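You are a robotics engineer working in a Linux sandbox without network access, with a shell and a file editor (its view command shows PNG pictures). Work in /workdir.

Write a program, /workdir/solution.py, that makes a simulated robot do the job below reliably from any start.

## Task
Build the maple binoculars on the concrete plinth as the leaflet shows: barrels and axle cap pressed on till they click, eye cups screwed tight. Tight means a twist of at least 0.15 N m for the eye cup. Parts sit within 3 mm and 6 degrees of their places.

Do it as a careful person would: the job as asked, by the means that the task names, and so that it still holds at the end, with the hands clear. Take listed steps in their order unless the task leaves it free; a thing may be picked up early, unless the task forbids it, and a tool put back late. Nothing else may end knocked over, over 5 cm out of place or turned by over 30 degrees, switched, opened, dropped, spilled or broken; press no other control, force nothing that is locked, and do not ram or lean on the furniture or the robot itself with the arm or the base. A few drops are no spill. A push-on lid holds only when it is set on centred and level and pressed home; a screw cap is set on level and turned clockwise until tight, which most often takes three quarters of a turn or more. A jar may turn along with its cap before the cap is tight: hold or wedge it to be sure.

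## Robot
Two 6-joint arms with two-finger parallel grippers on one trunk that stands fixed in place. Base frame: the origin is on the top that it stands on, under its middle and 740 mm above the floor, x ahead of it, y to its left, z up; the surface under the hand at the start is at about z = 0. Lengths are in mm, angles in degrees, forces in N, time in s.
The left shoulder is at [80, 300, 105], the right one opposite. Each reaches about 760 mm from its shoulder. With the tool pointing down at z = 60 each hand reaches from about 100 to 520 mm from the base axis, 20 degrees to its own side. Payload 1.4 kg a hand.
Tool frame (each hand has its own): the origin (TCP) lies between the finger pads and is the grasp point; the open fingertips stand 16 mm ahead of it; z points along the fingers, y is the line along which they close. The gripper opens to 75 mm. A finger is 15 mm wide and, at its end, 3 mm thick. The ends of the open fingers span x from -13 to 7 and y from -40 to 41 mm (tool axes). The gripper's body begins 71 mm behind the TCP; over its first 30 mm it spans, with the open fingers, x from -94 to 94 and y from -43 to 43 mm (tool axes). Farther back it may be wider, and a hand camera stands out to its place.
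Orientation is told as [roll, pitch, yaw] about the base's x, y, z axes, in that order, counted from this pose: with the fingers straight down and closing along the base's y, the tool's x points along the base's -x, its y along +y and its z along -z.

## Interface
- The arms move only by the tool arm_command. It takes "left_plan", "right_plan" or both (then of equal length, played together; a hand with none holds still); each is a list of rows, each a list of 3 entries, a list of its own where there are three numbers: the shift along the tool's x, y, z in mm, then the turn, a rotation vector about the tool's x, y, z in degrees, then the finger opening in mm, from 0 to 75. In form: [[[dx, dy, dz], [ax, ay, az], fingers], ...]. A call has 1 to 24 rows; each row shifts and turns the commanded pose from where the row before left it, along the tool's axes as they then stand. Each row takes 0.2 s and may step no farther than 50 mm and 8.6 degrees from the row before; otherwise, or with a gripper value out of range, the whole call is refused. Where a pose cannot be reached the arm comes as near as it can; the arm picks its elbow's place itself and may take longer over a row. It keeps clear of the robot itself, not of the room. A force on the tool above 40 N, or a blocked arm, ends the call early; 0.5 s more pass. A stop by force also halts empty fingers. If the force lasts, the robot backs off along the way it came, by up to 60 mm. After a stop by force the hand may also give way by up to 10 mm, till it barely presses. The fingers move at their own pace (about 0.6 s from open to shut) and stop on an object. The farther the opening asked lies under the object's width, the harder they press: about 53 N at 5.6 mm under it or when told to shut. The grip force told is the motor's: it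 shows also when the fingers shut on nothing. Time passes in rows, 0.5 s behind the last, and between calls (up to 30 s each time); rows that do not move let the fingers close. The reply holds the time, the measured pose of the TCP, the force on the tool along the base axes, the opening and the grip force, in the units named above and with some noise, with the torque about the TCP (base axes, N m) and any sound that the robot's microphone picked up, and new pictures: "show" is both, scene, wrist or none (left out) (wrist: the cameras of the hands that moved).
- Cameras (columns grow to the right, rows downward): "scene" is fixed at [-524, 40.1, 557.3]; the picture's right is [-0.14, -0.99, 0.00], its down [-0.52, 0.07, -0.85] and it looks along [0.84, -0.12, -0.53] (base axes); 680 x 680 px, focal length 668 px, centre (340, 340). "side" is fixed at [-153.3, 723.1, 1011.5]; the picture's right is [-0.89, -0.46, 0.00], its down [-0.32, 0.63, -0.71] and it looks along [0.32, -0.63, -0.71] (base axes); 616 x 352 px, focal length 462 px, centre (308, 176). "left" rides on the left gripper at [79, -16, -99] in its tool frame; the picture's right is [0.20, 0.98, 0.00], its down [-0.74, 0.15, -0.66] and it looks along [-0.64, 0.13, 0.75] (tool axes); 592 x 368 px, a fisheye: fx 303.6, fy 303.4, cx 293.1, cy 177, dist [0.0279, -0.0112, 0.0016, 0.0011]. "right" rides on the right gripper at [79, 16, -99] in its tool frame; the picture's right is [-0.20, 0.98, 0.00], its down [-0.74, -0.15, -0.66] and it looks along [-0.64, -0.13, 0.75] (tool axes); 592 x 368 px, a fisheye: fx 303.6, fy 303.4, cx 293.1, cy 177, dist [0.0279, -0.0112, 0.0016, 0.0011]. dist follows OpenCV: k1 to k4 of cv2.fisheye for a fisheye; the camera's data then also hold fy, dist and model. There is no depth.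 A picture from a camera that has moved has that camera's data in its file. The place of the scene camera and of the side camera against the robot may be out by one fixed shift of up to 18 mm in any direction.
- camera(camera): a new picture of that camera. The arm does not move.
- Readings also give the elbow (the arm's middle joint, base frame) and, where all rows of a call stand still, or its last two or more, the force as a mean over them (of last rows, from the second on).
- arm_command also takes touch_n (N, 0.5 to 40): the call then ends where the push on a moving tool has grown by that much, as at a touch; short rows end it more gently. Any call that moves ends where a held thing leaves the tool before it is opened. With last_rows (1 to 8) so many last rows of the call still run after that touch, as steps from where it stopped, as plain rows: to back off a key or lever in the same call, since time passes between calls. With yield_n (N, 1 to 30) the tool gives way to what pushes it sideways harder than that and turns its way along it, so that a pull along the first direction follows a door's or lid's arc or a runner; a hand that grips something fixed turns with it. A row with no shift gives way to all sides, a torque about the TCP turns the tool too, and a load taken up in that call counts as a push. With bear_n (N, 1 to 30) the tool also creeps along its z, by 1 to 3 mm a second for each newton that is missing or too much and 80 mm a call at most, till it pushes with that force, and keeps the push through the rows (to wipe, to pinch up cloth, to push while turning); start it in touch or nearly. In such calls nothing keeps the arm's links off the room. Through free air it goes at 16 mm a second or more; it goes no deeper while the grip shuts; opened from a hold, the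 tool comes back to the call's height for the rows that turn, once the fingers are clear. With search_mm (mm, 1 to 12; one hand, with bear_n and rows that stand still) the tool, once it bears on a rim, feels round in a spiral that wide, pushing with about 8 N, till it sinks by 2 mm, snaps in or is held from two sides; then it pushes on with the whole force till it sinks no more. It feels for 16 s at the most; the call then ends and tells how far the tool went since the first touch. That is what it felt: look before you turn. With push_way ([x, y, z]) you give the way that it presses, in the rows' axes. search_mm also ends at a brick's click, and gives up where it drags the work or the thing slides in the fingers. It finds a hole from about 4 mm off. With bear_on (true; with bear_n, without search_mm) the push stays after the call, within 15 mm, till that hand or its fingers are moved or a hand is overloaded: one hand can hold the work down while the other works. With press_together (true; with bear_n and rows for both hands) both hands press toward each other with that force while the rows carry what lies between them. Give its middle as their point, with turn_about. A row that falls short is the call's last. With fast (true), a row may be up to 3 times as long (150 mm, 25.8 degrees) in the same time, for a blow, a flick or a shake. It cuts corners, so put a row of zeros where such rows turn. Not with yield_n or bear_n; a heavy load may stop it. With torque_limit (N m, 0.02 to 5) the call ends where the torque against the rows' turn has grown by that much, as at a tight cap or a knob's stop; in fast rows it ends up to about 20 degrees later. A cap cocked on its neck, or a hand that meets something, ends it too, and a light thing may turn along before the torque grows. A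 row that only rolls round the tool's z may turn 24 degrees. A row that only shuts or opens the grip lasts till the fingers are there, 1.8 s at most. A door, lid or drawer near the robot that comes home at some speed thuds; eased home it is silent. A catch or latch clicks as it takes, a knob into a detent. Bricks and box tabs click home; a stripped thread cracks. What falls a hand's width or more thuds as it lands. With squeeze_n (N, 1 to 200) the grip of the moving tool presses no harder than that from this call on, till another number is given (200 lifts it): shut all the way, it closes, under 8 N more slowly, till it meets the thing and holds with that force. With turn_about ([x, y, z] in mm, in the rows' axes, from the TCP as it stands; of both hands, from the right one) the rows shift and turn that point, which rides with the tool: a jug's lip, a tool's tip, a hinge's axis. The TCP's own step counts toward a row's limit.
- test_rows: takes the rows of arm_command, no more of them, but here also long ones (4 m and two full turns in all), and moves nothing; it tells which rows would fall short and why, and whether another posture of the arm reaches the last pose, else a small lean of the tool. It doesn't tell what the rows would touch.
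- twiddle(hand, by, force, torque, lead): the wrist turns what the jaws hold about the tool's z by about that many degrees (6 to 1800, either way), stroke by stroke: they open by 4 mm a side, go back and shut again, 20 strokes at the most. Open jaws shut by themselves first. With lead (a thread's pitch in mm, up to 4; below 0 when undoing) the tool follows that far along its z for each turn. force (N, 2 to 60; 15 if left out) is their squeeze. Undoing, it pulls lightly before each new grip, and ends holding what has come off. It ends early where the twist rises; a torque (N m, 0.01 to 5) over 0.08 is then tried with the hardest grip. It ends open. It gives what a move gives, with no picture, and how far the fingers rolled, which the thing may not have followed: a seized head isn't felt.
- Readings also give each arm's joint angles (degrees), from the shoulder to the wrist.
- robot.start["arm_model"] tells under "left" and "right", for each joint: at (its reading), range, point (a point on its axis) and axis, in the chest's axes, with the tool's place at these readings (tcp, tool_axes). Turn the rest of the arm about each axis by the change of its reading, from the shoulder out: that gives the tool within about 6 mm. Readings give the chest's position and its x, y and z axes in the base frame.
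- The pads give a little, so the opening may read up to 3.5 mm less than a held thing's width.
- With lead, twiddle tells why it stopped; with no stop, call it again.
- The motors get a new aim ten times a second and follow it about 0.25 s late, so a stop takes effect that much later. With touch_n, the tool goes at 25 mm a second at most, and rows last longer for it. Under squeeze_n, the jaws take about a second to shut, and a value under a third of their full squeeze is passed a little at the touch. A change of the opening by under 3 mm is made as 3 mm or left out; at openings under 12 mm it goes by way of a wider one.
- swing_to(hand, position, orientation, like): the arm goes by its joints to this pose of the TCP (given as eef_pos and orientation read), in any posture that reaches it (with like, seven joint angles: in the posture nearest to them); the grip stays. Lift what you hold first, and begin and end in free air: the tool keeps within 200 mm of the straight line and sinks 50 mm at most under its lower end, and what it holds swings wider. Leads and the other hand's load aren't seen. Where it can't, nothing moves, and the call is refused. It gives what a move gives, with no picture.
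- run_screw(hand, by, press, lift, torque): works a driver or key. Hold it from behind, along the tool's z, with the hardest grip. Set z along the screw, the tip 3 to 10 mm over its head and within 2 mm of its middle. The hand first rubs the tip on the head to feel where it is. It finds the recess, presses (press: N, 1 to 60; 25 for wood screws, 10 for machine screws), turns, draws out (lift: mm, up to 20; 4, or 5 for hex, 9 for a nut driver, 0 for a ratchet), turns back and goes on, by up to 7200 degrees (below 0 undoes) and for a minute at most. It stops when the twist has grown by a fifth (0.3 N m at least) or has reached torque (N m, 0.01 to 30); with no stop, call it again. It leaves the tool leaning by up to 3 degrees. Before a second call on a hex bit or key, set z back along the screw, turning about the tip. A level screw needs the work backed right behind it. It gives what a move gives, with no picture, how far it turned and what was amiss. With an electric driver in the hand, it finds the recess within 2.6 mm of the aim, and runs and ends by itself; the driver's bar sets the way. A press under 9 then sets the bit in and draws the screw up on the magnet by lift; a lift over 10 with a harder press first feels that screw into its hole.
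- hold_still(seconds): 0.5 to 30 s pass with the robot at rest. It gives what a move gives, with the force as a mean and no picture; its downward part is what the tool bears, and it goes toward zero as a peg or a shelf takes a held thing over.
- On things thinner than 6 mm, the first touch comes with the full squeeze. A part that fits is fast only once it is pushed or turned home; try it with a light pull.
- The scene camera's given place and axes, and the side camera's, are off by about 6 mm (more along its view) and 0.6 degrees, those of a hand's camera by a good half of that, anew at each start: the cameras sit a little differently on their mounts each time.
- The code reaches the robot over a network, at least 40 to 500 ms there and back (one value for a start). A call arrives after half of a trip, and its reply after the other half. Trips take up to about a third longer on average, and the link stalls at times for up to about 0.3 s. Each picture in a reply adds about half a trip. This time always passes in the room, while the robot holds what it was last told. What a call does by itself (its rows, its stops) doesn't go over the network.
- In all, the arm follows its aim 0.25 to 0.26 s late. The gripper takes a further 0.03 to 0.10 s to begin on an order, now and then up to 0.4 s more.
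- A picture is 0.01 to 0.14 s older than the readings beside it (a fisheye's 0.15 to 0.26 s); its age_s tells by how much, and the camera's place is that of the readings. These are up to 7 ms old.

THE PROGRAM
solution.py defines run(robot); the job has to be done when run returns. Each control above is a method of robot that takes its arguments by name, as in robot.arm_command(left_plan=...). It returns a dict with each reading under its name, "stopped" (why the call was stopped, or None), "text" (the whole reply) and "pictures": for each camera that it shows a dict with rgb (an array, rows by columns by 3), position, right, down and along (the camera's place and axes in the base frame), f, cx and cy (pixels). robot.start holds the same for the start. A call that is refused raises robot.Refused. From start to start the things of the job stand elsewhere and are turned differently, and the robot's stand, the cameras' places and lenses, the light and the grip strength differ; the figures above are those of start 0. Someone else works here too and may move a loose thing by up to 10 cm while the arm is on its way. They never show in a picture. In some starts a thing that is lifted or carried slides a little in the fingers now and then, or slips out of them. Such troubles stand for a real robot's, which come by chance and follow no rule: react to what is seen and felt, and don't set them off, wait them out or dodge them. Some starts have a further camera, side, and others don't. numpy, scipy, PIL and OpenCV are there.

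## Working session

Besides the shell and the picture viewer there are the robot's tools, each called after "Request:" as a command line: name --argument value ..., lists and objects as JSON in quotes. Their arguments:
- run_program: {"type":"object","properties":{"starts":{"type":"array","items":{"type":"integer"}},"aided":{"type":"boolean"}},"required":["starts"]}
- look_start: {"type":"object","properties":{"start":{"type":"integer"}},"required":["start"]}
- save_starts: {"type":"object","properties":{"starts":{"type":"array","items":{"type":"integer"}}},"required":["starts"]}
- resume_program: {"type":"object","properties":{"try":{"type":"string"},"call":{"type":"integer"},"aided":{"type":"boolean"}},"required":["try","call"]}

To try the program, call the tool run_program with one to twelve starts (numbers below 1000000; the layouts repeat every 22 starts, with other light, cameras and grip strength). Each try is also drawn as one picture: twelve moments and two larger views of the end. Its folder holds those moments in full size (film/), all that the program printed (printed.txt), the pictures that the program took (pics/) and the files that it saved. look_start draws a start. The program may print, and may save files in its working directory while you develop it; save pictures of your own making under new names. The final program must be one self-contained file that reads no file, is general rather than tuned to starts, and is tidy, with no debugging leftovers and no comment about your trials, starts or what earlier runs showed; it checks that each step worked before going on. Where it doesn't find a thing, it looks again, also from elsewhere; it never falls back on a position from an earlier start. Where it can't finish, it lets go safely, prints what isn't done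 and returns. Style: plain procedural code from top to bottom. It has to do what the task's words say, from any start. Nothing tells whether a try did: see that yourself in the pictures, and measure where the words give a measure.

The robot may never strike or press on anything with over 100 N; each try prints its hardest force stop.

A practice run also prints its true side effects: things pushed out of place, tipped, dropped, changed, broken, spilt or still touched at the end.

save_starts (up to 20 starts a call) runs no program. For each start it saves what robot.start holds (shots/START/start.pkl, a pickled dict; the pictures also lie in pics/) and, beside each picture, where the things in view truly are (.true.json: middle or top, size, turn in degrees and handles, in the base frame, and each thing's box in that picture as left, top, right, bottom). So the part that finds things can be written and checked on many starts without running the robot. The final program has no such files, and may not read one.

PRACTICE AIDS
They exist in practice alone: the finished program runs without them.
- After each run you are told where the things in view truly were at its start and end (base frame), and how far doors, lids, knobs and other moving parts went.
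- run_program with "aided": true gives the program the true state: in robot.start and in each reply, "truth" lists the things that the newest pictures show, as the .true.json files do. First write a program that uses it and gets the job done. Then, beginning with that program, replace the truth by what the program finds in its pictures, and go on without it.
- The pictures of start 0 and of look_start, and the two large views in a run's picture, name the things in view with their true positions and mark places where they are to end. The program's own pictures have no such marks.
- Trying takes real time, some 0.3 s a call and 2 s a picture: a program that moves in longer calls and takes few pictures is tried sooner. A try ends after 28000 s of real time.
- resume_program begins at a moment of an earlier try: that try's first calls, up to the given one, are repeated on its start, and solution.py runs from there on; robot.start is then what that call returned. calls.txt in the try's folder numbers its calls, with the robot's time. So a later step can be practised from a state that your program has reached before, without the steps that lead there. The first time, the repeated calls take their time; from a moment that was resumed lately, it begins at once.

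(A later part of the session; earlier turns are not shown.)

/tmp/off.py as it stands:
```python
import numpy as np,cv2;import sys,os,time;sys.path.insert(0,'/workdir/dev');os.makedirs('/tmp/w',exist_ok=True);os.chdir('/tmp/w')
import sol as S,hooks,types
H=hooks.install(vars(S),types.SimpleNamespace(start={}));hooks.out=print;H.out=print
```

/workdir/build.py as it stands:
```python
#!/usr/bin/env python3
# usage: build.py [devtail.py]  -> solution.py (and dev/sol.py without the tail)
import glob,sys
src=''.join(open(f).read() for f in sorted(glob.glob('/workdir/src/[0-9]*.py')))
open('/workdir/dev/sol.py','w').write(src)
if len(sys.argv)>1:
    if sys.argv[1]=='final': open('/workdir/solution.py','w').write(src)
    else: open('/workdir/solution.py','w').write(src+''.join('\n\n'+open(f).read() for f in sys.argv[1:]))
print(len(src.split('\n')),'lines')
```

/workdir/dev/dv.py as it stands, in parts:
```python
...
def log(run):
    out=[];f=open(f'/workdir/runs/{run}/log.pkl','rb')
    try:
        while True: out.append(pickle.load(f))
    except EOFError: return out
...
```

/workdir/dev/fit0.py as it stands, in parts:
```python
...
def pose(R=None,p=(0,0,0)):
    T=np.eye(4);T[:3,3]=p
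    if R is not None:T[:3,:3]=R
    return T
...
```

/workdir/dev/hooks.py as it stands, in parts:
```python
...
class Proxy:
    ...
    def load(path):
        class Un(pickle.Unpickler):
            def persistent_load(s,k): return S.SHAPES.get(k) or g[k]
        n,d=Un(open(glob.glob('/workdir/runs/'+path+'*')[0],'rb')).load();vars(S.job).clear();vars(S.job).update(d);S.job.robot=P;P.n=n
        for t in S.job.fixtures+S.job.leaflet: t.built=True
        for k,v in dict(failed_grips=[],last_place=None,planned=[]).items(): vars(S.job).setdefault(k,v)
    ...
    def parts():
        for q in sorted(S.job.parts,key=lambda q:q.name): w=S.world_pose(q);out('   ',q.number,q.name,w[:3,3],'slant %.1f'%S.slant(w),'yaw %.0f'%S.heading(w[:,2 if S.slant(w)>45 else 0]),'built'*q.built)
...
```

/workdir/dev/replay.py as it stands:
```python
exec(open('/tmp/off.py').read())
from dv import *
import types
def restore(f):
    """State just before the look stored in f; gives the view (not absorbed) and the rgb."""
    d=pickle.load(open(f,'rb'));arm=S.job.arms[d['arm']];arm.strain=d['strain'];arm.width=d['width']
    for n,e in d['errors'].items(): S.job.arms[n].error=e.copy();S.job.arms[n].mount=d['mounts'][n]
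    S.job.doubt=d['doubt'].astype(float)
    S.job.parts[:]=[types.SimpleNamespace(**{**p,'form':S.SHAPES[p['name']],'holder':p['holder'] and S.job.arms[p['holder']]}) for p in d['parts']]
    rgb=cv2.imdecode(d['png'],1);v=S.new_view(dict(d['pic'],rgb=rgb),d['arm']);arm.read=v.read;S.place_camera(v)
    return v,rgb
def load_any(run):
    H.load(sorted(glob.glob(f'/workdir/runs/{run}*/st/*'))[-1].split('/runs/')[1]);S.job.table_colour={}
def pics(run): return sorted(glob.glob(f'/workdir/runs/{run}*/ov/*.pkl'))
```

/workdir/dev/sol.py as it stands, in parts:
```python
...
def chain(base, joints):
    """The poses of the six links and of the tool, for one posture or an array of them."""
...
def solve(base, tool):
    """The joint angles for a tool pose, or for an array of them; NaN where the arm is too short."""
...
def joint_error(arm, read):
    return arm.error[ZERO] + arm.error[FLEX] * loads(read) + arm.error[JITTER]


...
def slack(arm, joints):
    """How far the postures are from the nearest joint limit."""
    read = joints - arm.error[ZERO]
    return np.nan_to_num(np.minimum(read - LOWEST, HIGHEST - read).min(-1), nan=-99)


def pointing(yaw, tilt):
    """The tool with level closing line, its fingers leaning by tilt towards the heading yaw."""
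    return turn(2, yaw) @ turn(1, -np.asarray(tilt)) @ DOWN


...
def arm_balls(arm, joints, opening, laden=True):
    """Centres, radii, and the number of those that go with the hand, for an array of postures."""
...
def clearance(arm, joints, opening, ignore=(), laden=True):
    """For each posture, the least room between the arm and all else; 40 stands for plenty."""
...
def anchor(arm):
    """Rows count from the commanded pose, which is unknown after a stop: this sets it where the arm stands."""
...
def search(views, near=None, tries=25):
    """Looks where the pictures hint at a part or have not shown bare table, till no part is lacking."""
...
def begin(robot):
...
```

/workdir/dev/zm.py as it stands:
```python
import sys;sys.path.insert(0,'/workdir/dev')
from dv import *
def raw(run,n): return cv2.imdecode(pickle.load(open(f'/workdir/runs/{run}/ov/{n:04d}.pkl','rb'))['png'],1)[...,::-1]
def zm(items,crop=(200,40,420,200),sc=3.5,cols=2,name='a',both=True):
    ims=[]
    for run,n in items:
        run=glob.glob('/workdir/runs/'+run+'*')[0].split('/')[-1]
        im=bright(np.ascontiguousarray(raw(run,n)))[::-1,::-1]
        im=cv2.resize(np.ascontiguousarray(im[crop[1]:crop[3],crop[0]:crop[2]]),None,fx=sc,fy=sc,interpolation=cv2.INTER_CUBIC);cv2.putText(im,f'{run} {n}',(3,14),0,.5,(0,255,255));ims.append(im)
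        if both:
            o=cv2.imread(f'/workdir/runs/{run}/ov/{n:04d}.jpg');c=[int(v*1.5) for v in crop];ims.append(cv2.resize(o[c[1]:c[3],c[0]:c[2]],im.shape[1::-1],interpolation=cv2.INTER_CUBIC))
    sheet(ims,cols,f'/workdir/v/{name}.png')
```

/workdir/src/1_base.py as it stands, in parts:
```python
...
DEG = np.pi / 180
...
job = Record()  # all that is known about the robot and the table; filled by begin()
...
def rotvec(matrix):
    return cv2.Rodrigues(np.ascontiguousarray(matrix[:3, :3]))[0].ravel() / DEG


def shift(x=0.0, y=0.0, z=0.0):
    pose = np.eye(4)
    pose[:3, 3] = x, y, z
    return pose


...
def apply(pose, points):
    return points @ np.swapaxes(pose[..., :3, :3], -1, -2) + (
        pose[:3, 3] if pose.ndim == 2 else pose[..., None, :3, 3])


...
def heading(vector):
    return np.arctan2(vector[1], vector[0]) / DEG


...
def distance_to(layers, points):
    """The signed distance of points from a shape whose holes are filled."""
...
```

```bash
cd /workdir; for s in 1 9 14 18 21 8; do echo "=== $s"; grep -B7 -A1 "PRINT Try" runs/028_start$s/log.txt | grep -v "survey ->\|slant 0.. yaw" | cut -c1-260; done
```

```text
=== 1
[111]   slide_home -> al/ac [-1.49 -0.94] over-top -10.5 over-seat -0.5 tilt [0.24 0.07] yaw 0.0 F [2.9, 1.6, 2.8] w 54.7 
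[114]   look r 18  pli0:86 hoo3:82
[114] carry_out -> PLACED lens hood [ 0.44 -0.66  0.08  0.  ] slant 0.3
[114] carry_out === 1 lens hood cpu 11 real 292
[114]  pick right lens hood13 at [ 184. -184.] slant 0 w 56 cost 5.9 tilt 17 q [ 40. -21. 143.  52. -16. -64.] -> [ 412. -256.   22.] slant 0 q [  7.  15. 104.  44.  -3.  -9.]
[116]   look r 18  pli0:95 hoo3:89
[118]   look r 18  pli0:92 hoo3:84 hoo13:82
[118] PRINT Trying again: the lens hood is not where it was.
[119] carry_out === 1 lens hood cpu 12 real 304
--
[419]   slide_home -> al/ac [0.71 0.7 ] over-top -45.2 over-seat 0.5 tilt [-0.47 -0.02] yaw -0.4 F [0.7, 0.5, 1.3] w 28.5 
[422]   look r 18  yok1:93 bar2:100 hou4:82 hou6:82 bri10:77
[422] carry_out -> PLACED yoke [-0.48  0.22 -0.16 -0.21] slant 0.6
[422] carry_out === 10 focus ring cpu 23 real 954
[422]  pick right focus ring17 at [  71. -155.] slant 0 w 26 cost 7.6 tilt 25 q [ 96. -28. 149.  55.  24.  81.] -> [ 379. -218.  154.] slant 0 q [18.  3. 92. 64. 12. 29.]
[425]   look r 18  pli0:97 bar5:97
   !! #426  right hand out of reach, approached as far as the arm can: row 7 (row 7: the arm would meet the robot's body; short by 5.0 mm and 0.0 degrees)
[426] PRINT Trying again: the right arm was stopped on its way.
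[428] carry_out === 10 focus ring cpu 24 real 967
[428]  pick right focus ring17 at [  71. -155.] slant 0 w 26 cost 7.6 tilt 25 q [ 96. -28. 149.  55.  24.  81.] -> [ 379. -218.  154.] slant 0 q [18.  3. 92. 64. 12. 29.]
[430]   look r 18  pli0:98 bar5:96
   !! #431  right hand out of reach, approached as far as the arm can: row 7 (row 7: the arm would meet the robot's body; short by 5.0 mm and 0.0 degrees)
[431] PRINT Trying again: the right arm was stopped on its way.
[431] PRINT dev budget
=== 9
[239]   look r 18  
[241]   look r 18  bar2:86
[247]   settle 5 steps [ 0.05 -0.99 -4.14  0.53  0.11 -0.27] -> [ 0.13 -0.01 -0.38  0.08  0.12  0.07] 0.4
[249]   look r 18  bar2:91
[250]  pick -> width 14.9 in hand off plan [-0.06  1.27  0.07 -0.02 -0.11 -0.02]
[250]  put_on barrel
   !! #251 stopped in row 17 (right hand): the held thing left the tool; the commanded pose is now the measured one stopped in row 17 (right hand): the held thing left the tool; the commanded pose is now the measured one
[251] PRINT Trying again: the right arm was stopped on its way.
[253] PRINT Trying again: the barrel has slipped out.
[254] search ['barrel']
--
[412] carry_out -> PLACED prism housing [ 1.14 -0.23 -0.7   0.24] slant 0.3
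[412] carry_out === 8 prism housing cpu 25 real 766
[412]  move_nearer prism housing
[412]   pick right prism housing6 at [430. 240.] slant 0 w 7 cost 15.6 tilt 49 q [53. 59. 44. 28. -6. -5.] -> [  52. -632.    0.] slant 0 q [-104.  -10.  140.    5.  -23.  -22.]
[414]    look r 18  hou6:92
[416]    look r 18  hou6:99 rin16:92
[423]    settle 6 steps [-4.52  0.74 -2.41 -0.04  0.21  0.36] -> [-1.08 -1.91 -8.68 -0.31  0.18 -0.29] 9.8
[423] PRINT Trying again: the hand does not get round the prism housing.
[423] PRINT dev budget
=== 14
[170]   engage -> al/ac [-1.13  0.22] over-top -5.4 over-seat 1.9 tilt [1.49 0.12] yaw 0.0 F [-1.6, -1.7, -1.0] w 39.7
[171]   slide_home -> al/ac [-0.54 -0.05] over-top -6.6 over-seat 0.7 tilt [0.1  0.15] yaw 0.0 F [1.2, 0.8, -1.2] w 39.7 
[174]   look r 18  pli0:87 hoo2:60 len14:96 hoo16:67
[174] carry_out -> PLACED lens [-0.45 -0.57  0.64  0.  ] slant 0.2
[174] carry_out === 3 lens cpu 14 real 367
[174]  pick left lens7 at [387. 179.] slant 0 w 41 cost 12.6 tilt 49 q [ -4.  12. 125.  23.  46.  62.] -> [ 408. -238.   50.] slant 0 q [-53.  59.  42.  33.  17.  14.]
   !! #176 stopped in row 19 (left hand): the arm was blocked (forearm on something outside); the commanded pose is now the measured one the left forearm leant on something, up to 17 N | stops so far: 1 | stopped in row 19 (left hand): the arm was blocked (for
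[176] PRINT Trying again: the left arm was stopped on its way.
   !! #177  stops so far: 1
   !! #178  stops so far: 1
[178] carry_out === 3 lens cpu 14 real 375
[178]  pick left lens7 at [387. 179.] slant 0 w 41 cost 11.6 tilt 49 q [ -4.  12. 125.  23.  46.  62.] -> [ 408. -238.   50.] slant 0 q [-53.  59.  42.  33.  17.  14.]
   !! #179 stopped in row 4 (left hand): the arm was blocked; the commanded pose is now the measured one the left forearm leant on something, up to 24 N | stops so far: 2 | stopped in row 4 (left hand): the arm was blocked; the commanded pose is now the measur
[179] PRINT Trying again: the left arm was stopped on its way.
   !! #180  stops so far: 2
   !! #181  the left forearm leant on something, up to 5 N | stops so far: 2
[181] carry_out === 3 lens cpu 15 real 380
[181]  pick left lens7 at [387. 179.] slant 0 w 41 cost 11.6 tilt 49 q [ -4.  12. 125.  23.  46.  62.] -> [ 408. -238.   50.] slant 0 q [-53.  59.  42.  33.  17.  14.]
   !! #182  the left forearm leant on something, up to 31 N | hardest press of base, trunk or arm so far: 31 N | stops so far: 2
[183]   look l 18  pli0:91 hoo2:63 len14:91 hoo16:60
   !! #184 stopped in row 3 (left hand): the arm was blocked; the commanded pose is now the measured one the left forearm leant on something, up to 36 N | hardest press of base, trunk or arm so far: 31 N | stops so far: 3 | stopped in row 3 (left hand): the ar
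[184] PRINT Trying again: the left arm was stopped on its way.
[184] PRINT dev budget
=== 18
[52]  look r 18 HELD 86% step [-0.42 -0.05  0.36 -0.01 -0.12  0.03] bar1:86
[56]  look r 18  
[56] move_nearer -> [ 130.88 -625.73    0.01] slant 0.0
[56] move_nearer barrel
[56]  pick right barrel15 at [ 191. -287.] slant 101 w 56 cost 10.7 tilt -28 q [ 61. -13. 148.  62.  22. -52.] -> [ 316. -552.   13.] slant 28 q [-54.   6. 128.  16. -33. -44.]
[60]   look r 18  pli0:95
   !! #61  right hand out of reach, approached as far as the arm can: row 11 (row 11: the arm would meet the robot's body; short by 11.0 mm and 0.0 degrees)
[61] PRINT Trying again: the right arm was stopped on its way.
[63] move_nearer barrel
[63]  pick right barrel15 at [ 191. -287.] slant 101 w 56 cost 10.7 tilt -28 q [ 61. -13. 147.  62.  22. -52.] -> [ 316. -552.   13.] slant 28 q [-54.   6. 128.  16. -33. -44.]
[65]   look r 18  pli0:98
   !! #66  right hand out of reach, approached as far as the arm can: row 10 (row 10: the arm would meet the robot's body; short by 5.0 mm and 0.0 degrees)
[66] PRINT Trying again: the right arm was stopped on its way.
[68] move_nearer barrel
[68]  pick right barrel15 at [ 191. -287.] slant 101 w 56 cost 10.7 tilt -28 q [ 61. -13. 147.  62.  22. -52.] -> [ 316. -552.   13.] slant 28 q [-54.   6. 128.  16. -33. -44.]
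[70]   look r 18  pli0:96
   !! #71  right hand out of reach, approached as far as the arm can: row 11 (row 11: the arm would meet the robot's body; short by 5.0 mm and 0.0 degrees)
[71] PRINT Trying again: the right arm was stopped on its way.
[71] PRINT dev budget
=== 21
[184]   look r 18  pli0:86 hoo2:71 hoo4:70 len14:97
[184] carry_out -> PLACED lens [-0.63  0.6   0.54  0.  ] slant 0.3
[184] carry_out === 3 lens cpu 15 real 380
[184]  pick right lens12 at [ 661. -334.] slant 0 w 41 cost 7.3 tilt 35 q [-4. 57. 49. 40. -2. -3.] -> [ 404. -249.   51.] slant 0 q [ 15.  -1. 120.  33.  21.  34.]
[187]   look r 18  
[189]   look r 18  len12:97
[196]   settle 6 steps [-2.87 -0.2   0.31 -0.01  0.26 -0.12] -> [ 2.99 -0.14  6.42  0.04 -0.45 -0.06] 7.6
[196] PRINT Trying again: the hand does not get round the lens.
[197] carry_out === 3 lens cpu 15 real 399
--
[305]   look r 18  pli0:97 bar10:86 bar17:80
[305] carry_out -> PLACED barrel [-0.75 -1.25  0.21  0.  ] slant 0.1
[305] carry_out === 6 bridge cpu 19 real 601
[305]  pick right bridge1 at [308. -28.] slant 0 w 42 cost 4.4 tilt 17 q [49. 24. 98. 59. 16. 92.] -> [ 367. -213.  100.] slant 0 q [17.  7. 98. 68. 14. 61.]
[307]   look r 18  pli0:90 hoo2:87 bar10:78 bar17:96
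[309]   look r 18  pli0:82 bri1:93 hou9:92
[316]   settle 6 steps [-3.07 -4.5  -4.93 -0.49  0.38  0.01] -> [-1.86 -2.27 -2.17 -0.09  0.18  0.24] 3.1
[316] PRINT Trying again: the hand does not get round the bridge.
[317] carry_out === 6 bridge cpu 20 real 615
--
[428]   look r 18  pli0:100 bri1:91 hou3:86 yok5:84 hou9:86 bar17:90
[428] carry_out -> PLACED yoke [-0.49 -0.23  0.01  0.41] slant 0.5
[428] carry_out === 10 focus ring cpu 25 real 806
[428]  pick right focus ring13 at [262. 231.] slant 0 w 26 cost 12.4 tilt 49 q [ 60.  50.  64.  35. -41. -47.] -> [ 368. -212.  153.] slant 0 q [ 35.  -1. 101.  68.  47.  73.]
[431]   look r 18  rin13:95
[433]   look r 18  rin13:90
[440]   settle 6 steps [-5.68  2.41 -4.1  -0.69  0.57 -0.04] -> [-3.66  3.92  1.68  0.01 -0.25  0.69] 4.8
[440] PRINT Trying again: the hand does not get round the focus ring.
[440] PRINT dev budget
=== 8
[47]  look r 18 HELD 82% step [-0.1  -0.    0.36 -0.06  0.07 -0.13] bar3:82
[49]  look r 18 HELD 82% step [-0.03  0.03  0.16 -0.05  0.07 -0.12] bar3:83
[53]  look r 18  
[53] move_nearer -> [  22.66 -664.23   -0.02] slant 0.0
[53] move_nearer barrel
[53]  pick right barrel11 at [ 224. -479.] slant 101 w 56 cost 8.9 tilt 48 q [-74. -34. 160.  18. -39. -22.] -> [ 228. -624.    7.] slant 14 q [-40.  30. 105.  53.  38. -84.]
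   !! #55  right hand out of reach, approached as far as the arm can: row 7 (row 7: the arm would meet the robot's body; short by 5.0 mm and 4.0 degrees)
[55] PRINT Trying again: the right arm was stopped on its way.
[57] move_nearer barrel
[57]  pick right barrel11 at [ 224. -479.] slant 101 w 56 cost 8.9 tilt 48 q [-74. -34. 160.  18. -39. -22.] -> [ 228. -624.    7.] slant 14 q [-40.  30. 105.  53.  38. -84.]
   !! #58  right hand out of reach, approached as far as the arm can: row 7 (row 7: the arm would meet the robot's body; short by 7.0 mm and 2.0 degrees)
[58] PRINT Trying again: the right arm was stopped on its way.
[60] move_nearer barrel
[60]  pick right barrel11 at [ 224. -479.] slant 101 w 56 cost 8.9 tilt 48 q [-74. -34. 160.  18. -39. -22.] -> [ 228. -624.    7.] slant 14 q [-40.  30. 105.  53.  38. -84.]
   !! #61  right hand out of reach, approached as far as the arm can: row 8 (row 8: the arm would meet the robot's body; short by 18.0 mm and 3.0 degrees)
[61] PRINT Trying again: the right arm was stopped on its way.
[61] PRINT dev budget
```

```bash
cd /workdir; cat > dev/t_body.py <<'EOF'
def run(robot):
    import pickle,re,time
    begin(robot);t0=time.time();arm=job.arms['right'];arm.aim=None;anchor(arm);q0=arm.aim.copy();rng=np.random.default_rng(1);out=[]
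    def test(path):
        poses=chain(arm.base,np.vstack([q0,path]))[:,6];steps=[inv(a)@b for a,b in zip(poses,poses[1:])]
        r=robot.test_rows(right_plan=[[s[:3,3].tolist(),rotvec(s).tolist(),75] for s in steps]);return r['text']
    def first(t):
        m=[int(x) for x in re.findall(r'row (\d+)',t)];return min(m) if m else None
    while len(out)<260 and time.time()-t0<420:
        az=rng.uniform(-100,125);r=rng.uniform(30,260);T=shift(60+r*np.cos(az*DEG),-300+r*np.sin(az*DEG),rng.uniform(10,130))@pointing(az+rng.uniform(-90,90),rng.uniform(-42,50))
        q=solve(arm.base,T)
        if slack(arm,q)<1: continue
        c,rad,n=arm_balls(arm,q[None],75);c=c[0]
        near=min((distance_to(f.form.layers,apply(inv(f.pose),c[:n]))-rad[:n]).min() for f in job.fixtures)
        if near>15: continue
        mid=np.r_[q[0],10,100,45,q[4:]];path=np.vstack([np.linspace(q0,mid,7)[1:],np.linspace(mid,q,19)[1:]])
        t=test(path);k=first(t)
        if len(out)<3: print(t[:300])
        if k and k>7:
            p2=np.vstack([path[:6],np.linspace(mid,path[k-2],7)[1:],np.linspace(path[k-2],path[k-1],13)[1:]]);t2=test(p2);out.append((p2,first(t2),t2,t))
        else: out.append((path,k,t,t))
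    pickle.dump(out,open('body.pkl','wb'));print(len(out))
EOF
./build.py dev/t_body.py; python3 - <<'EOF'
import sys;sys.path.insert(0,'/workdir/dev')
from zm import *
import cv2
a=cv2.imread('/workdir/runs/028_start14/film.png');print(a.shape)
EOF
ls runs/028_start14/film
```

```text
2228 lines
(1000, 1280, 3)
00_0s.png
01_22s.png
02_44s.png
03_77s.png
04_96s.png
05_117s.png
06_142s.png
07_168s.png
08_201s.png
09_256s.png
10_302s.png
11_337s.png
```

Request:
run_program --starts '[1]'

```text
start 1: the program ran to its end; ended at 207 s after 436 calls; force stops 0; side effects: none; picture: runs/029_start1/film.png
truly, at the start (base frame, mm): concrete plinth middle [375.0, -214.0, 16.0], turned -47.0 degrees; axle bridge middle [146.0, -5.0, 37.0], turned -45.0 degrees; eyepiece yoke middle [267.0, -102.0, 6.0], turned 16.0 degrees; lens hood middle [182.0, -181.0, 17.0], turned 85.0 degrees; objective lens middle [239.0, -315.0, 8.0], turned -160.0 degrees; prism housing middle [196.0, 150.0, 39.0], turned 116.0 degrees; lens hood middle [356.0, -362.0, 17.0], turned -100.0 degrees; objective lens middle [656.0, -438.0, 8.0], turned 179.0 degrees; prism housing middle [432.0, -437.0, 39.0], turned -148.0 degrees; long eyepiece middle [180.0, 43.0, 13.0], turned -77.0 degrees; short eyepiece middle [620.0, -323.0, 7.0], turned 87.0 degrees; dioptre ring middle [477.0, -199.0, 6.0], turned 118.0 degrees; focus ring middle [69.0, -152.0, 7.0], turned 12.0 degrees; maple barrel middle [271.0, 74.0, 24.0], turned 138.0 degrees; eye cup middle [329.0, 0.0, 9.0], turned -151.0 degrees; maple barrel middle [508.0, -294.0, 24.0], turned -128.0 degrees
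truly, at the end (base frame, mm): concrete plinth middle [375.0, -214.0, 16.0], turned -47.0 degrees; axle bridge middle [146.0, -5.0, 37.0], turned -45.0 degrees; eyepiece yoke middle [267.0, -102.0, 6.0], turned 16.0 degrees; lens hood middle [182.0, -181.0, 17.0], turned 85.0 degrees; objective lens middle [239.0, -315.0, 8.0], turned -160.0 degrees; prism housing middle [196.0, 150.0, 39.0], turned 116.0 degrees; lens hood middle [356.0, -362.0, 17.0], turned -100.0 degrees; objective lens middle [656.0, -438.0, 8.0], turned 179.0 degrees; prism housing middle [432.0, -437.0, 39.0], turned -148.0 degrees; long eyepiece middle [180.0, 43.0, 13.0], turned -77.0 degrees; short eyepiece middle [620.0, -323.0, 7.0], turned 87.0 degrees; dioptre ring middle [477.0, -199.0, 6.0], turned 118.0 degrees; focus ring middle [69.0, -152.0, 7.0], turned 12.0 degrees; maple barrel middle [271.0, 74.0, 24.0], turned 138.0 degrees; eye cup middle [329.0, 0.0, 9.0], turned -151.0 degrees; maple barrel middle [508.0, -294.0, 24.0], turned -128.0 degrees
right hand would fall short: row 23, 24 (row 23: the arm would meet the robot's body; short by 15.0 mm and 2.0 degrees; no clear posture reaches the last pose from here)
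right hand would fall short: row 22, 23, 24 (row 22: the arm would meet the robot's body; short by 19.0 mm and 1.0 degrees; no clear posture reaches the last pose from here)
right hand would fall short: row 7, 8, 9, 10, 11, 12, 13, 14, 15, 16, 17, 18, 19, 20, 21, 22, 23, 24 (row 7: the arm would meet the robot's body; short by 8.0 mm and 1.0 degrees; no clear posture reaches the last pose from here)
260
```

View /workdir/runs/028_start14/film.png

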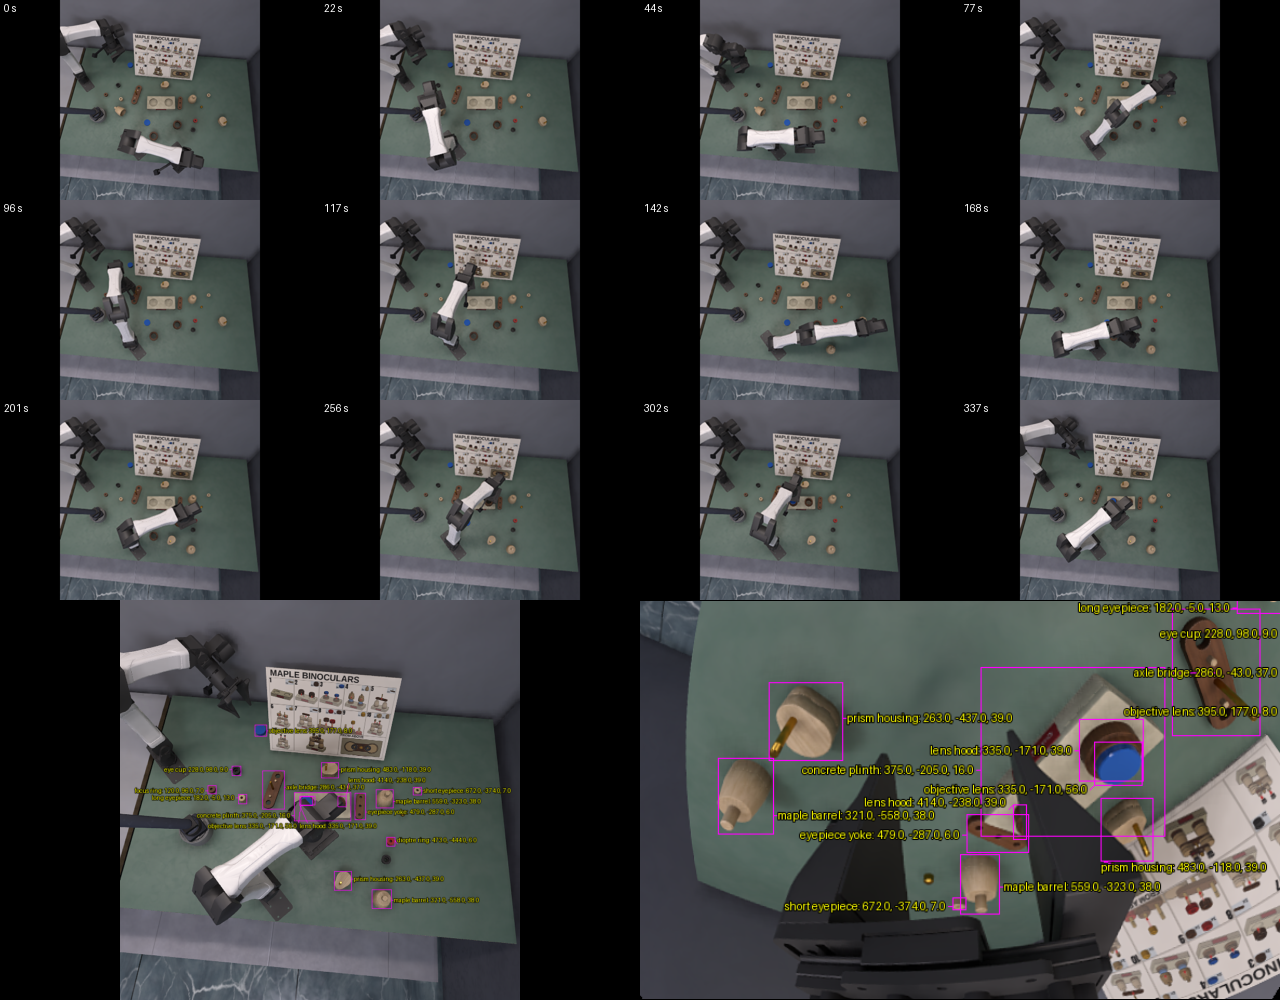

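```bash
cd /workdir; cat > /tmp/c4.py <<'EOF'
exec(open('/workdir/dev/replay.py').read())
load_any('028_start14');job=S.job;arm=job.arms['left']
print(job.walls,job.leaflet[1].pose[:2,3],S.heading(job.leaflet[1].pose[:,0]))
for n,name,kw,r in log('028_start14'):
    if n in(175,176,179,182,184):
        a=np.delete(r['left_joint angles'],2)-[0,0,0,0,90,0];a[[0,4,5]]*=-1;q=a+S.joint_error(arm,a)
        c,rad,k=S.arm_balls(arm,q[None],75);c=c[0];tw=(job.walls[:,2]-c[:,:2]@job.walls[:,:2].T).min(1)-rad
        i=tw.argmin();print(n,a,r['left_force'],'wall',tw[i].round(),c[i],rad[i],i>=k,'r',S.norm(c[i,:2]-arm.base[:2,3]).round(),'clear',S.clearance(arm,q[None],75), r['left_elbow'])
        j=k+tw[k:].argmin();print('    link',tw[j].round(),c[j],rad[j],j-k)
EOF
python3 /tmp/c4.py
```

```text
[[   1.      0.   1122.  ]
 [   0.71   -0.71 1068.03]
 [   0.     -1.    926.  ]
 [   0.      1.    558.  ]
 [   0.71    0.7   576.87]
 [   0.71    0.71  575.89]] [516. -72.] 46.0
175 [ -0.4 -21.8 111.4  83.7  -1.3  -2.3] [-0.1, 0.8, -1.5] wall 123.0 [263.38 343.03 258.8 ] 24.0 False r 208.0 clear [30.59] [-18.0, 301.0, 350.1]
    link 123.0 [285.64 300.93 348.1 ] 38.0 17
176 [  2.4  -0.6 111.3  56.8  41.8  62.3] [-0.1, -0.2, 0.8] wall 35.0 [392.49 318.12 282.17] 38.0 True r 333.0 clear [35.4] [77.1, 301.0, 369.1]
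    link 35.0 [392.49 318.12 282.17] 38.0 17
179 [  2.3  -0.5 110.4  58.   45.3  68.3] [0.2, 1.1, -1.1] wall 35.0 [392.98 317.54 285.16] 38.0 True r 333.0 clear [35.47] [76.9, 301.1, 369.0]
    link 35.0 [392.98 317.54 285.16] 38.0 17
182 [  2.7  -0.9 110.7  57.   46.6  70.5] [-8.0, -2.3, 2.7] wall 34.0 [392.19 319.91 286.99] 38.0 True r 333.0 clear [34.36] [76.1, 301.0, 368.9]
    link 34.0 [392.19 319.91 286.99] 38.0 17
184 [  2.4  -0.8 111.6  55.   46.6  70.5] [-0.8, -1.0, 0.5] wall 35.0 [393.24 318.16 283.93] 38.0 True r 334.0 clear [34.85] [76.1, 301.0, 368.9]
    link 35.0 [393.24 318.16 283.93] 38.0 17
```

View /workdir/runs/028_start14/film/11_337s.png

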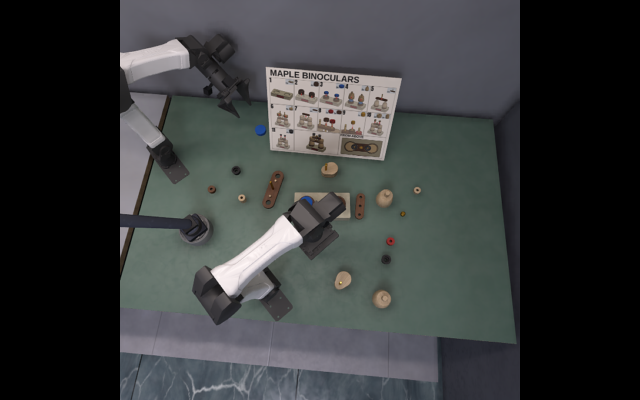

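```bash
cd /workdir; cat > /tmp/c5.py <<'EOF'
exec(open('/workdir/dev/replay.py').read())
import re
load_any('028_start1');job=S.job;arm=job.arms['right'];arm.error[:]=0;job.parts[:]=[]
out=pickle.load(open('/workdir/runs/029_start1/body.pkl','rb'))
from collections import Counter
print(Counter(re.sub(r'[\d.]+','#',re.search(r'\((.*)',t).group(1))[:50] if k else 'ok' for p,k,t,_ in out))
Q=np.array([p[k-1] for p,k,t,_ in out if k and k>12 and 'body' in t]);OK=np.array([p[-1] for p,k,t,_ in out if not k]+[p[k-2] for p,k,t,_ in out if k and k>12 and 'body' in t])
print(len(Q),len(OK),[ (k,p[k-1].round()) for p,k,t,_ in out if k and k<=12][:12])
pickle.dump((Q,OK),open('/tmp/QOK.pkl','wb'))
c,rad,n=S.arm_balls(arm,Q,75)
D=np.array([S.distance_to(f.form.layers,S.apply(S.inv(f.pose),c))-rad for f in job.fixtures[:3]]);D[2,:,n:]=999
own=(S.norm(c[:,:n,None]-c[:,None,n:n+5],axis=-1)-rad[:n,None]-45).min((1,2))
for q,d,o,cc in list(zip(Q,D.transpose(1,0,2),own,c))[:60]:
    f,b=np.unravel_index(d.argmin(),d.shape);T=S.chain(arm.base,q)[6]
    print(q.round(),['post','pole','base'][f],'%.0f'%d.min(),'own %.0f'%o,'ball',S.apply(S.inv(T),cc[b]).round(),rad[b].round(),'at',(cc[b]-[60,-300,0]).round())
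EOF
python3 /tmp/c5.py
```

```text
Counter({"row #: the arm would meet the robot's body; short ": 198, 'ok': 62})
137 199 [(7, array([101.,   9., 102.,  47.,  -1.,   1.])), (6, array([106.,  10., 100.,  45.,  22., -28.])), (7, array([102.,  11., 101.,  47.,  16., -21.])), (6, array([112.,  10., 100.,  45.,  27., -38.])), (5, array([98., 13., 96., 51., 13., 35.])), (6, array([100.,  10., 100.,  45.,  -0.,  19.])), (6, array([106.,  10., 100.,  45., -17., -54.])), (5, array([105.,  13.,  96.,  51.,  28.,  80.])), (6, array([106.,  10., 100.,  45., -14., -33.])), (5, array([100.,  13.,  96.,  51.,   8., -34.])), (5, array([91., 13., 96., 51., 21., 55.])), (5, array([84., 13., 96., 51., -1., 42.]))]
[-31. -20. 140.  73.  -6.  20.] base 5 own 8 ball [  6. -39.  15.] 1.0 at [ 49. -29.  47.]
[ 17. -45. 135.  77. -11. -48.] base 1 own 18 ball [ -3.  50. -48.] 10.0 at [ 46.  41. 151.]
[ 17. -58. 139.  80.  17.  41.] base -7 own 14 ball [ -3. -50. -48.] 10.0 at [ 40. -35. 149.]
[ 33. -49. 136.  66. -20. -34.] base -9 own 6 ball [ 78.  16. -99.] 22.0 at [ 44.  -5. 163.]
[-69. -44. 139.  74. -21. -73.] base 0 own 29 ball [ -8.  42. -80.] 24.0 at [ 34. -60. 165.]
[-63. -22. 136.  65.   0. -22.] base -5 own 2 ball [ 78.  16. -99.] 22.0 at [ -2. -62. 162.]
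[-40. -21. 143.  66.  -4.  15.] base -10 own 0 ball [ 78.  16. -99.] 22.0 at [ 59.  18. 152.]
[-93. -23. 142.  58.   4.  56.] base 20 own 64 ball [  6. -39.  15.] 1.0 at [   1. -116.   24.]
[ 78. -25. 136.  75.   5. -20.] base 16 own -16 ball [ 78.  16. -99.] 22.0 at [ 36.  17. 188.]
[  6. -49. 136.  64. -23. -33.] base -11 own 11 ball [ 78.  16. -99.] 22.0 at [ 43. -18. 161.]
[ 45. -36. 135.  65.  -4. -23.] base -4 own 1 ball [ 78.  16. -99.] 22.0 at [ 48.   9. 168.]
[-65.  -1. 134.  61.   3.  -9.] base 11 own 7 ball [ 78.  16. -99.] 22.0 at [ 28. -78. 137.]
[-45. -41. 148.  59. -13. -46.] base 1 own 34 ball [ 78.  16. -99.] 22.0 at [-11. -72. 113.]
[ 62.  -8. 132.  70.   4.  -7.] base 4 own -12 ball [ 78.  16. -99.] 22.0 at [ 33.  55. 172.]
[-45. -32. 144.  65.  -1.  19.] base -9 own 7 ball [ 78.  16. -99.] 22.0 at [ 60.  21. 147.]
[ 20.   0. 130.  80.   4.  -4.] base 28 own -13 ball [ 6. 39. 15.] 1.0 at [63. 49. 61.]
[-76. -39. 140.  73. -17. -96.] base 11 own 38 ball [-40.  42. -80.] 24.0 at [ 37. -74. 161.]
[ 80.   9. 105.  53. -26.  39.] post -12 own 171 ball [  6. -39.  15.] 1.0 at [-28. 310.  72.]
[ 50. -45. 139.  68.   3.  11.] base -9 own -9 ball [ 78.  16. -99.] 22.0 at [-18.  35. 163.]
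[ 63.  -7. 129.  73. -14.  23.] base 47 own 47 ball [ -5. -39.  15.] 1.0 at [ 30. 112.  54.]
[ 97.   6. 107.  48.  13. -47.] pole -9 own 169 ball [-72.  42. -80.] 24.0 at [-70. 335. 166.]
[ 62. -44. 144.  70.   2.  20.] base -17 own -1 ball [ 78.  16. -99.] 22.0 at [-44.  33. 151.]
[-61. -39. 143.  66.  -3. -38.] base -9 own 10 ball [ 78.  16. -99.] 22.0 at [-39. -50. 147.]
[-53. -10. 137.  56.   2. -17.] base 8 own 17 ball [ 78.  16. -99.] 22.0 at [ 29. -75. 133.]
[-109.  -54.  143.   72.  -31.  -60.] base -12 own 23 ball [ 78.  16. -99.] 22.0 at [-57. -19. 127.]
[ 66. -37. 138.  73.   4.  55.] base 6 own 29 ball [ -8. -42. -80.] 24.0 at [ 32.  70. 163.]
[ 95.   9. 103.  49.   1. -35.] post -4 own 163 ball [ 5. 41.  0.] 2.0 at [-30. 329.  82.]
[ 41. -43. 140.  71. -22. -73.] base 2 own 33 ball [ -8.  42. -80.] 24.0 at [ 48.  57. 159.]
[-75. -25. 139.  48.  -2.  -8.] base 10 own 34 ball [ 78.  16. -99.] 22.0 at [ 23. -79. 126.]
[ 64.  -9. 130.  76.   6. -11.] base 22 own -11 ball [ 78.  16. -99.] 22.0 at [ 38.  48. 193.]
[ -57.  -28.  145.   71.  -30. -112.] base 12 own 33 ball [-40.  42. -80.] 24.0 at [ 67. -53. 128.]
[-118.  -23.  137.   77.   -5.   16.] base 7 own 1 ball [  6. -39.  15.] 1.0 at [-36. -47.  61.]
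[-66. -32. 140.  67.   1.  46.] base 16 own 40 ball [ -8. -42. -80.] 24.0 at [ 32. -84. 147.]
[-40. -24. 140.  70.   6. -35.] base 10 own 11 ball [ 78.  16. -99.] 22.0 at [-12. -72. 172.]
[ 61. -19. 136.  77.   6. -24.] base 10 own -9 ball [ 6. 39. 15.] 1.0 at [34. 51. 64.]
[-96. -12. 139.  59.  -9.  26.] base 9 own 46 ball [  6. -39.  15.] 1.0 at [   6. -110.   16.]
[  19.  -31.  145.   76.  -43. -116.] base 8 own 30 ball [-40.  42. -80.] 24.0 at [ 52.  64. 143.]
[-80. -33. 139.  72. -21. -91.] base 18 own 42 ball [ -8.  42. -80.] 24.0 at [ 14. -91. 146.]
[ 53. -38. 132.  77.  -1. -11.] base 24 own -18 ball [ 78.  16. -99.] 22.0 at [  9.   4. 196.]
[-52. -21. 133.  67.   0.  -2.] base 0 own -7 ball [ 78.  16. -99.] 22.0 at [ 43. -35. 172.]
[ 79. -33. 134.  62.  -0.  -2.] base -6 own 5 ball [ 78.  16. -99.] 22.0 at [ -3.  54. 166.]
[ 37. -36. 134.  62.  -5. -15.] base -5 own 4 ball [ 78.  16. -99.] 22.0 at [ 45.  20. 167.]
[ 86.   0. 108.  50. -19. -59.] pole 7 own 189 ball [-68.  52. -58.] 12.0 at [-56. 309. 189.]
[-91. -45. 146.  64. -21. -56.] base 3 own 37 ball [ -8.  42. -80.] 24.0 at [ 24. -73. 138.]
[ -34.  -31.  148.   65.  -27. -103.] base 12 own 43 ball [-40.  42. -80.] 24.0 at [ 83. -23. 118.]
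[-74. -45. 155.  47. -31. -51.] base 8 own 61 ball [ 78.  16. -99.] 22.0 at [-17. -78.  67.]
[-60. -36. 136.  62.  -7. -25.] base -10 own 10 ball [ 78.  16. -99.] 22.0 at [  0. -58. 160.]
[-128.  -52.  136.   71.  -23.  -39.] base -9 own 1 ball [ 78.  16. -99.] 22.0 at [-40.   2. 163.]
[-81. -13. 133.  68.   0.  -1.] base 0 own -8 ball [ 78.  16. -99.] 22.0 at [ 23. -59. 168.]
[ 41.   4. 140.  64.  -5.   8.] base -4 own -2 ball [-4. 39. 11.] 2.0 at [ 22. 101.   3.]
[ 56. -25. 134.  77.  -1.   3.] base 21 own -18 ball [ 78.  16. -99.] 22.0 at [ -7.  34. 193.]
[-131.  -19.  148.   63.   -6.   19.] base -2 own 12 ball [ 78.  16. -99.] 22.0 at [ 29. -63. 137.]
[ 71. -28. 127.  85.  -3.  34.] base 14 own 31 ball [  1. -45. -25.] 6.0 at [ 28.  64. 150.]
[ 42.  11. 133.  62.   3.  -4.] base 9 own 7 ball [ 5. 40.  6.] 2.0 at [61. 91.  0.]
[-98. -28. 138.  64.   1.  41.] base 35 own 54 ball [ -8. -42. -80.] 24.0 at [ -24. -106.  144.]
[-120.  -32.  135.   76.   -2.   41.] base 9 own 27 ball [ -5. -52. -58.] 12.0 at [-44. -55. 148.]
[  6. -23. 143.  65.   9. -46.] base 17 own 38 ball [ -8.  42. -80.] 24.0 at [ 91.  -1. 124.]
[-18. -36. 131.  81.   3.  52.] base 5 own 26 ball [ -3. -50. -48.] 10.0 at [ 57. -23. 159.]
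[ 27. -62. 141.  61.  31.  31.] base -10 own 33 ball [ 78.  16. -99.] 22.0 at [ 34.  52. 140.]
[ 66. -37. 140.  68.  -8. -57.] base 12 own 40 ball [ -8.  42. -80.] 24.0 at [ 31.  80. 153.]
```

```bash
cd /workdir; cat > /tmp/c6.py <<'EOF'
exec(open('/workdir/dev/replay.py').read())
from scipy.optimize import least_squares
load_any('028_start1');job=S.job;arm=job.arms['right'];arm.error[:]=0;job.parts[:]=[]
Q,OK=pickle.load(open('/tmp/QOK.pkl','rb'));B=(Q+OK[-len(Q):])/2;F=OK[:-len(Q)]
keep=B[:,2]>120;Bp=B[~keep];B=B[keep]
def geo(Q):
    c,rad,n=S.arm_balls(arm,Q,75);P=S.chain(arm.base,Q);return c[:,:n],rad[:n],P
def capsule(c,a,b): 
    ab=b-a;t=np.clip(((c-a[:,None])*ab[:,None]).sum(-1)/((ab*ab).sum(-1)[:,None]+1e-9),0,1);return S.norm(c-a[:,None]-t[...,None]*ab[:,None],axis=-1)
def parts(x,G):
    c,rad,P=G;n=len(c);one=np.ones((n,1));T=P[:,6]
    d0=capsule(c,one*[60,-300,x[0]],one*[60,-300,x[1]])-rad-x[2]
    d1=capsule(c,S.apply(P[:,1],np.array([[x[3],0,x[4]]]))[:,0],S.apply(P[:,1],np.array([[x[3],0,264.]]))[:,0])-rad-x[5]
    d2=capsule(c,one*[60,-300-x[6],x[7]],one*[60,-300+x[6],x[7]])-rad-x[8]
    return np.array([d0,d1,d2])
GB,GF=geo(B),geo(F)
best=None
rng=np.random.default_rng(0)
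for i in range(12):
    x0=np.array([0,120,55,0,0,45,70,0,45])+rng.normal(size=9)*10
    r=least_squares(lambda x:np.r_[parts(x,GB).min((0,2)),np.minimum(parts(x,GF).min((0,2)),0)],x0,loss='soft_l1',f_scale=5)
    if best is None or r.cost<best.cost: best=r
x=best.x;print(x,best.cost);D=parts(x,GB);d=D.min((0,2));print(np.percentile(d,[0,5,25,50,75,95,100]),np.sort(parts(x,GF).min((0,2)))[:8])
for i in np.argsort(-d)[:14]:
    f,b=np.unravel_index(D[:,i].argmin(),D[:,i].shape);print(B[i].round(),f,'%.0f'%d[i],D[:,i].min(1).round(),S.apply(S.inv(GB[2][i,6]),GB[0][i,b]).round(),(GB[2][i,6,:3,3]-[60,-300,0]).round())
c,rad,P=geo(Bp);print(np.array([(S.distance_to(f.form.layers,S.apply(S.inv(f.pose),c))-rad).min(1) for f in job.fixtures[:2]]).round())
EOF
python3 /tmp/c6.py
```

```text
[ -6.33 173.41  10.47   9.87 -22.43  28.74  72.28  34.42  41.04] 1596.9696848018184
[-25.68 -10.03  -1.68   1.07   3.85   7.73  10.59] [-20.48 -12.95 -12.57 -11.97  -9.47  -9.06  -6.93  -6.91]
[-28. -52. 138.  78. -19. -52.] 1 11 [14. 11. 49.] [  3.  43. -15.] [ 92. -24. 103.]
[ 41. -43. 140.  71. -22. -73.] 1 9 [41.  9. 18.] [ -1.  48. -36.] [ 82. 101.  87.]
[ 17. -58. 139.  80.  17.  41.] 0 9 [ 9. 14. 41.] [ -8. -42. -80.] [ 79.   3. 105.]
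[ -0. -39. 142.  68. -24. -72.] 1 9 [48.  9. 53.] [ -5.  52. -58.] [131.  30.  70.]
[-38. -37. 136.  83.  33.  96.] 1 9 [33.  9. 11.] [ -5. -52. -58.] [  51. -106.   98.]
[ 43. -39. 139.  80. -37. -96.] 2 9 [36. 11.  9.] [ 6. 39. 15.] [ 36. 123.  96.]
[ -8. -42. 141.  70. -19. -61.] 1 8 [40.  8. 52.] [ -1.  48. -36.] [123.  -0.  78.]
[-22. -12. 139.  75. -20.  39.] 1 8 [52.  8. 31.] [ -5. -53. -58.] [108.  46.  73.]
[-69. -44. 139.  74. -21. -73.] 1 7 [35.  7. 30.] [ -1.  48. -36.] [  63. -107.   93.]
[-10. -36. 143.  67. -23. -77.] 1 7 [52.  7. 56.] [ -5.  52. -58.] [136.   1.  64.]
[-57. -21. 137.  61.   3. -22.] 1 6 [38.  6. 40.] [ 78.  16. -99.] [  59. -137.   59.]
[-27. -47. 141.  78.  35.  77.] 1 6 [21.  6.  9.] [ -8. -42. -80.] [ 59. -97.  94.]
[ 46. -48. 141.  73.  20.  61.] 1 6 [28.  6. 49.] [ -1. -48. -36.] [93. 66. 89.]
[-53. -10. 137.  56.   2. -17.] 1 6 [48.  6. 39.] [ 78.  16. -99.] [  76. -134.   30.]
[[-11.   9.  -4.   7.  -3.  -2.   2.   7.]
 [  3.  -9.  -2.   7.  -7.   9.  -2. -10.]]
```

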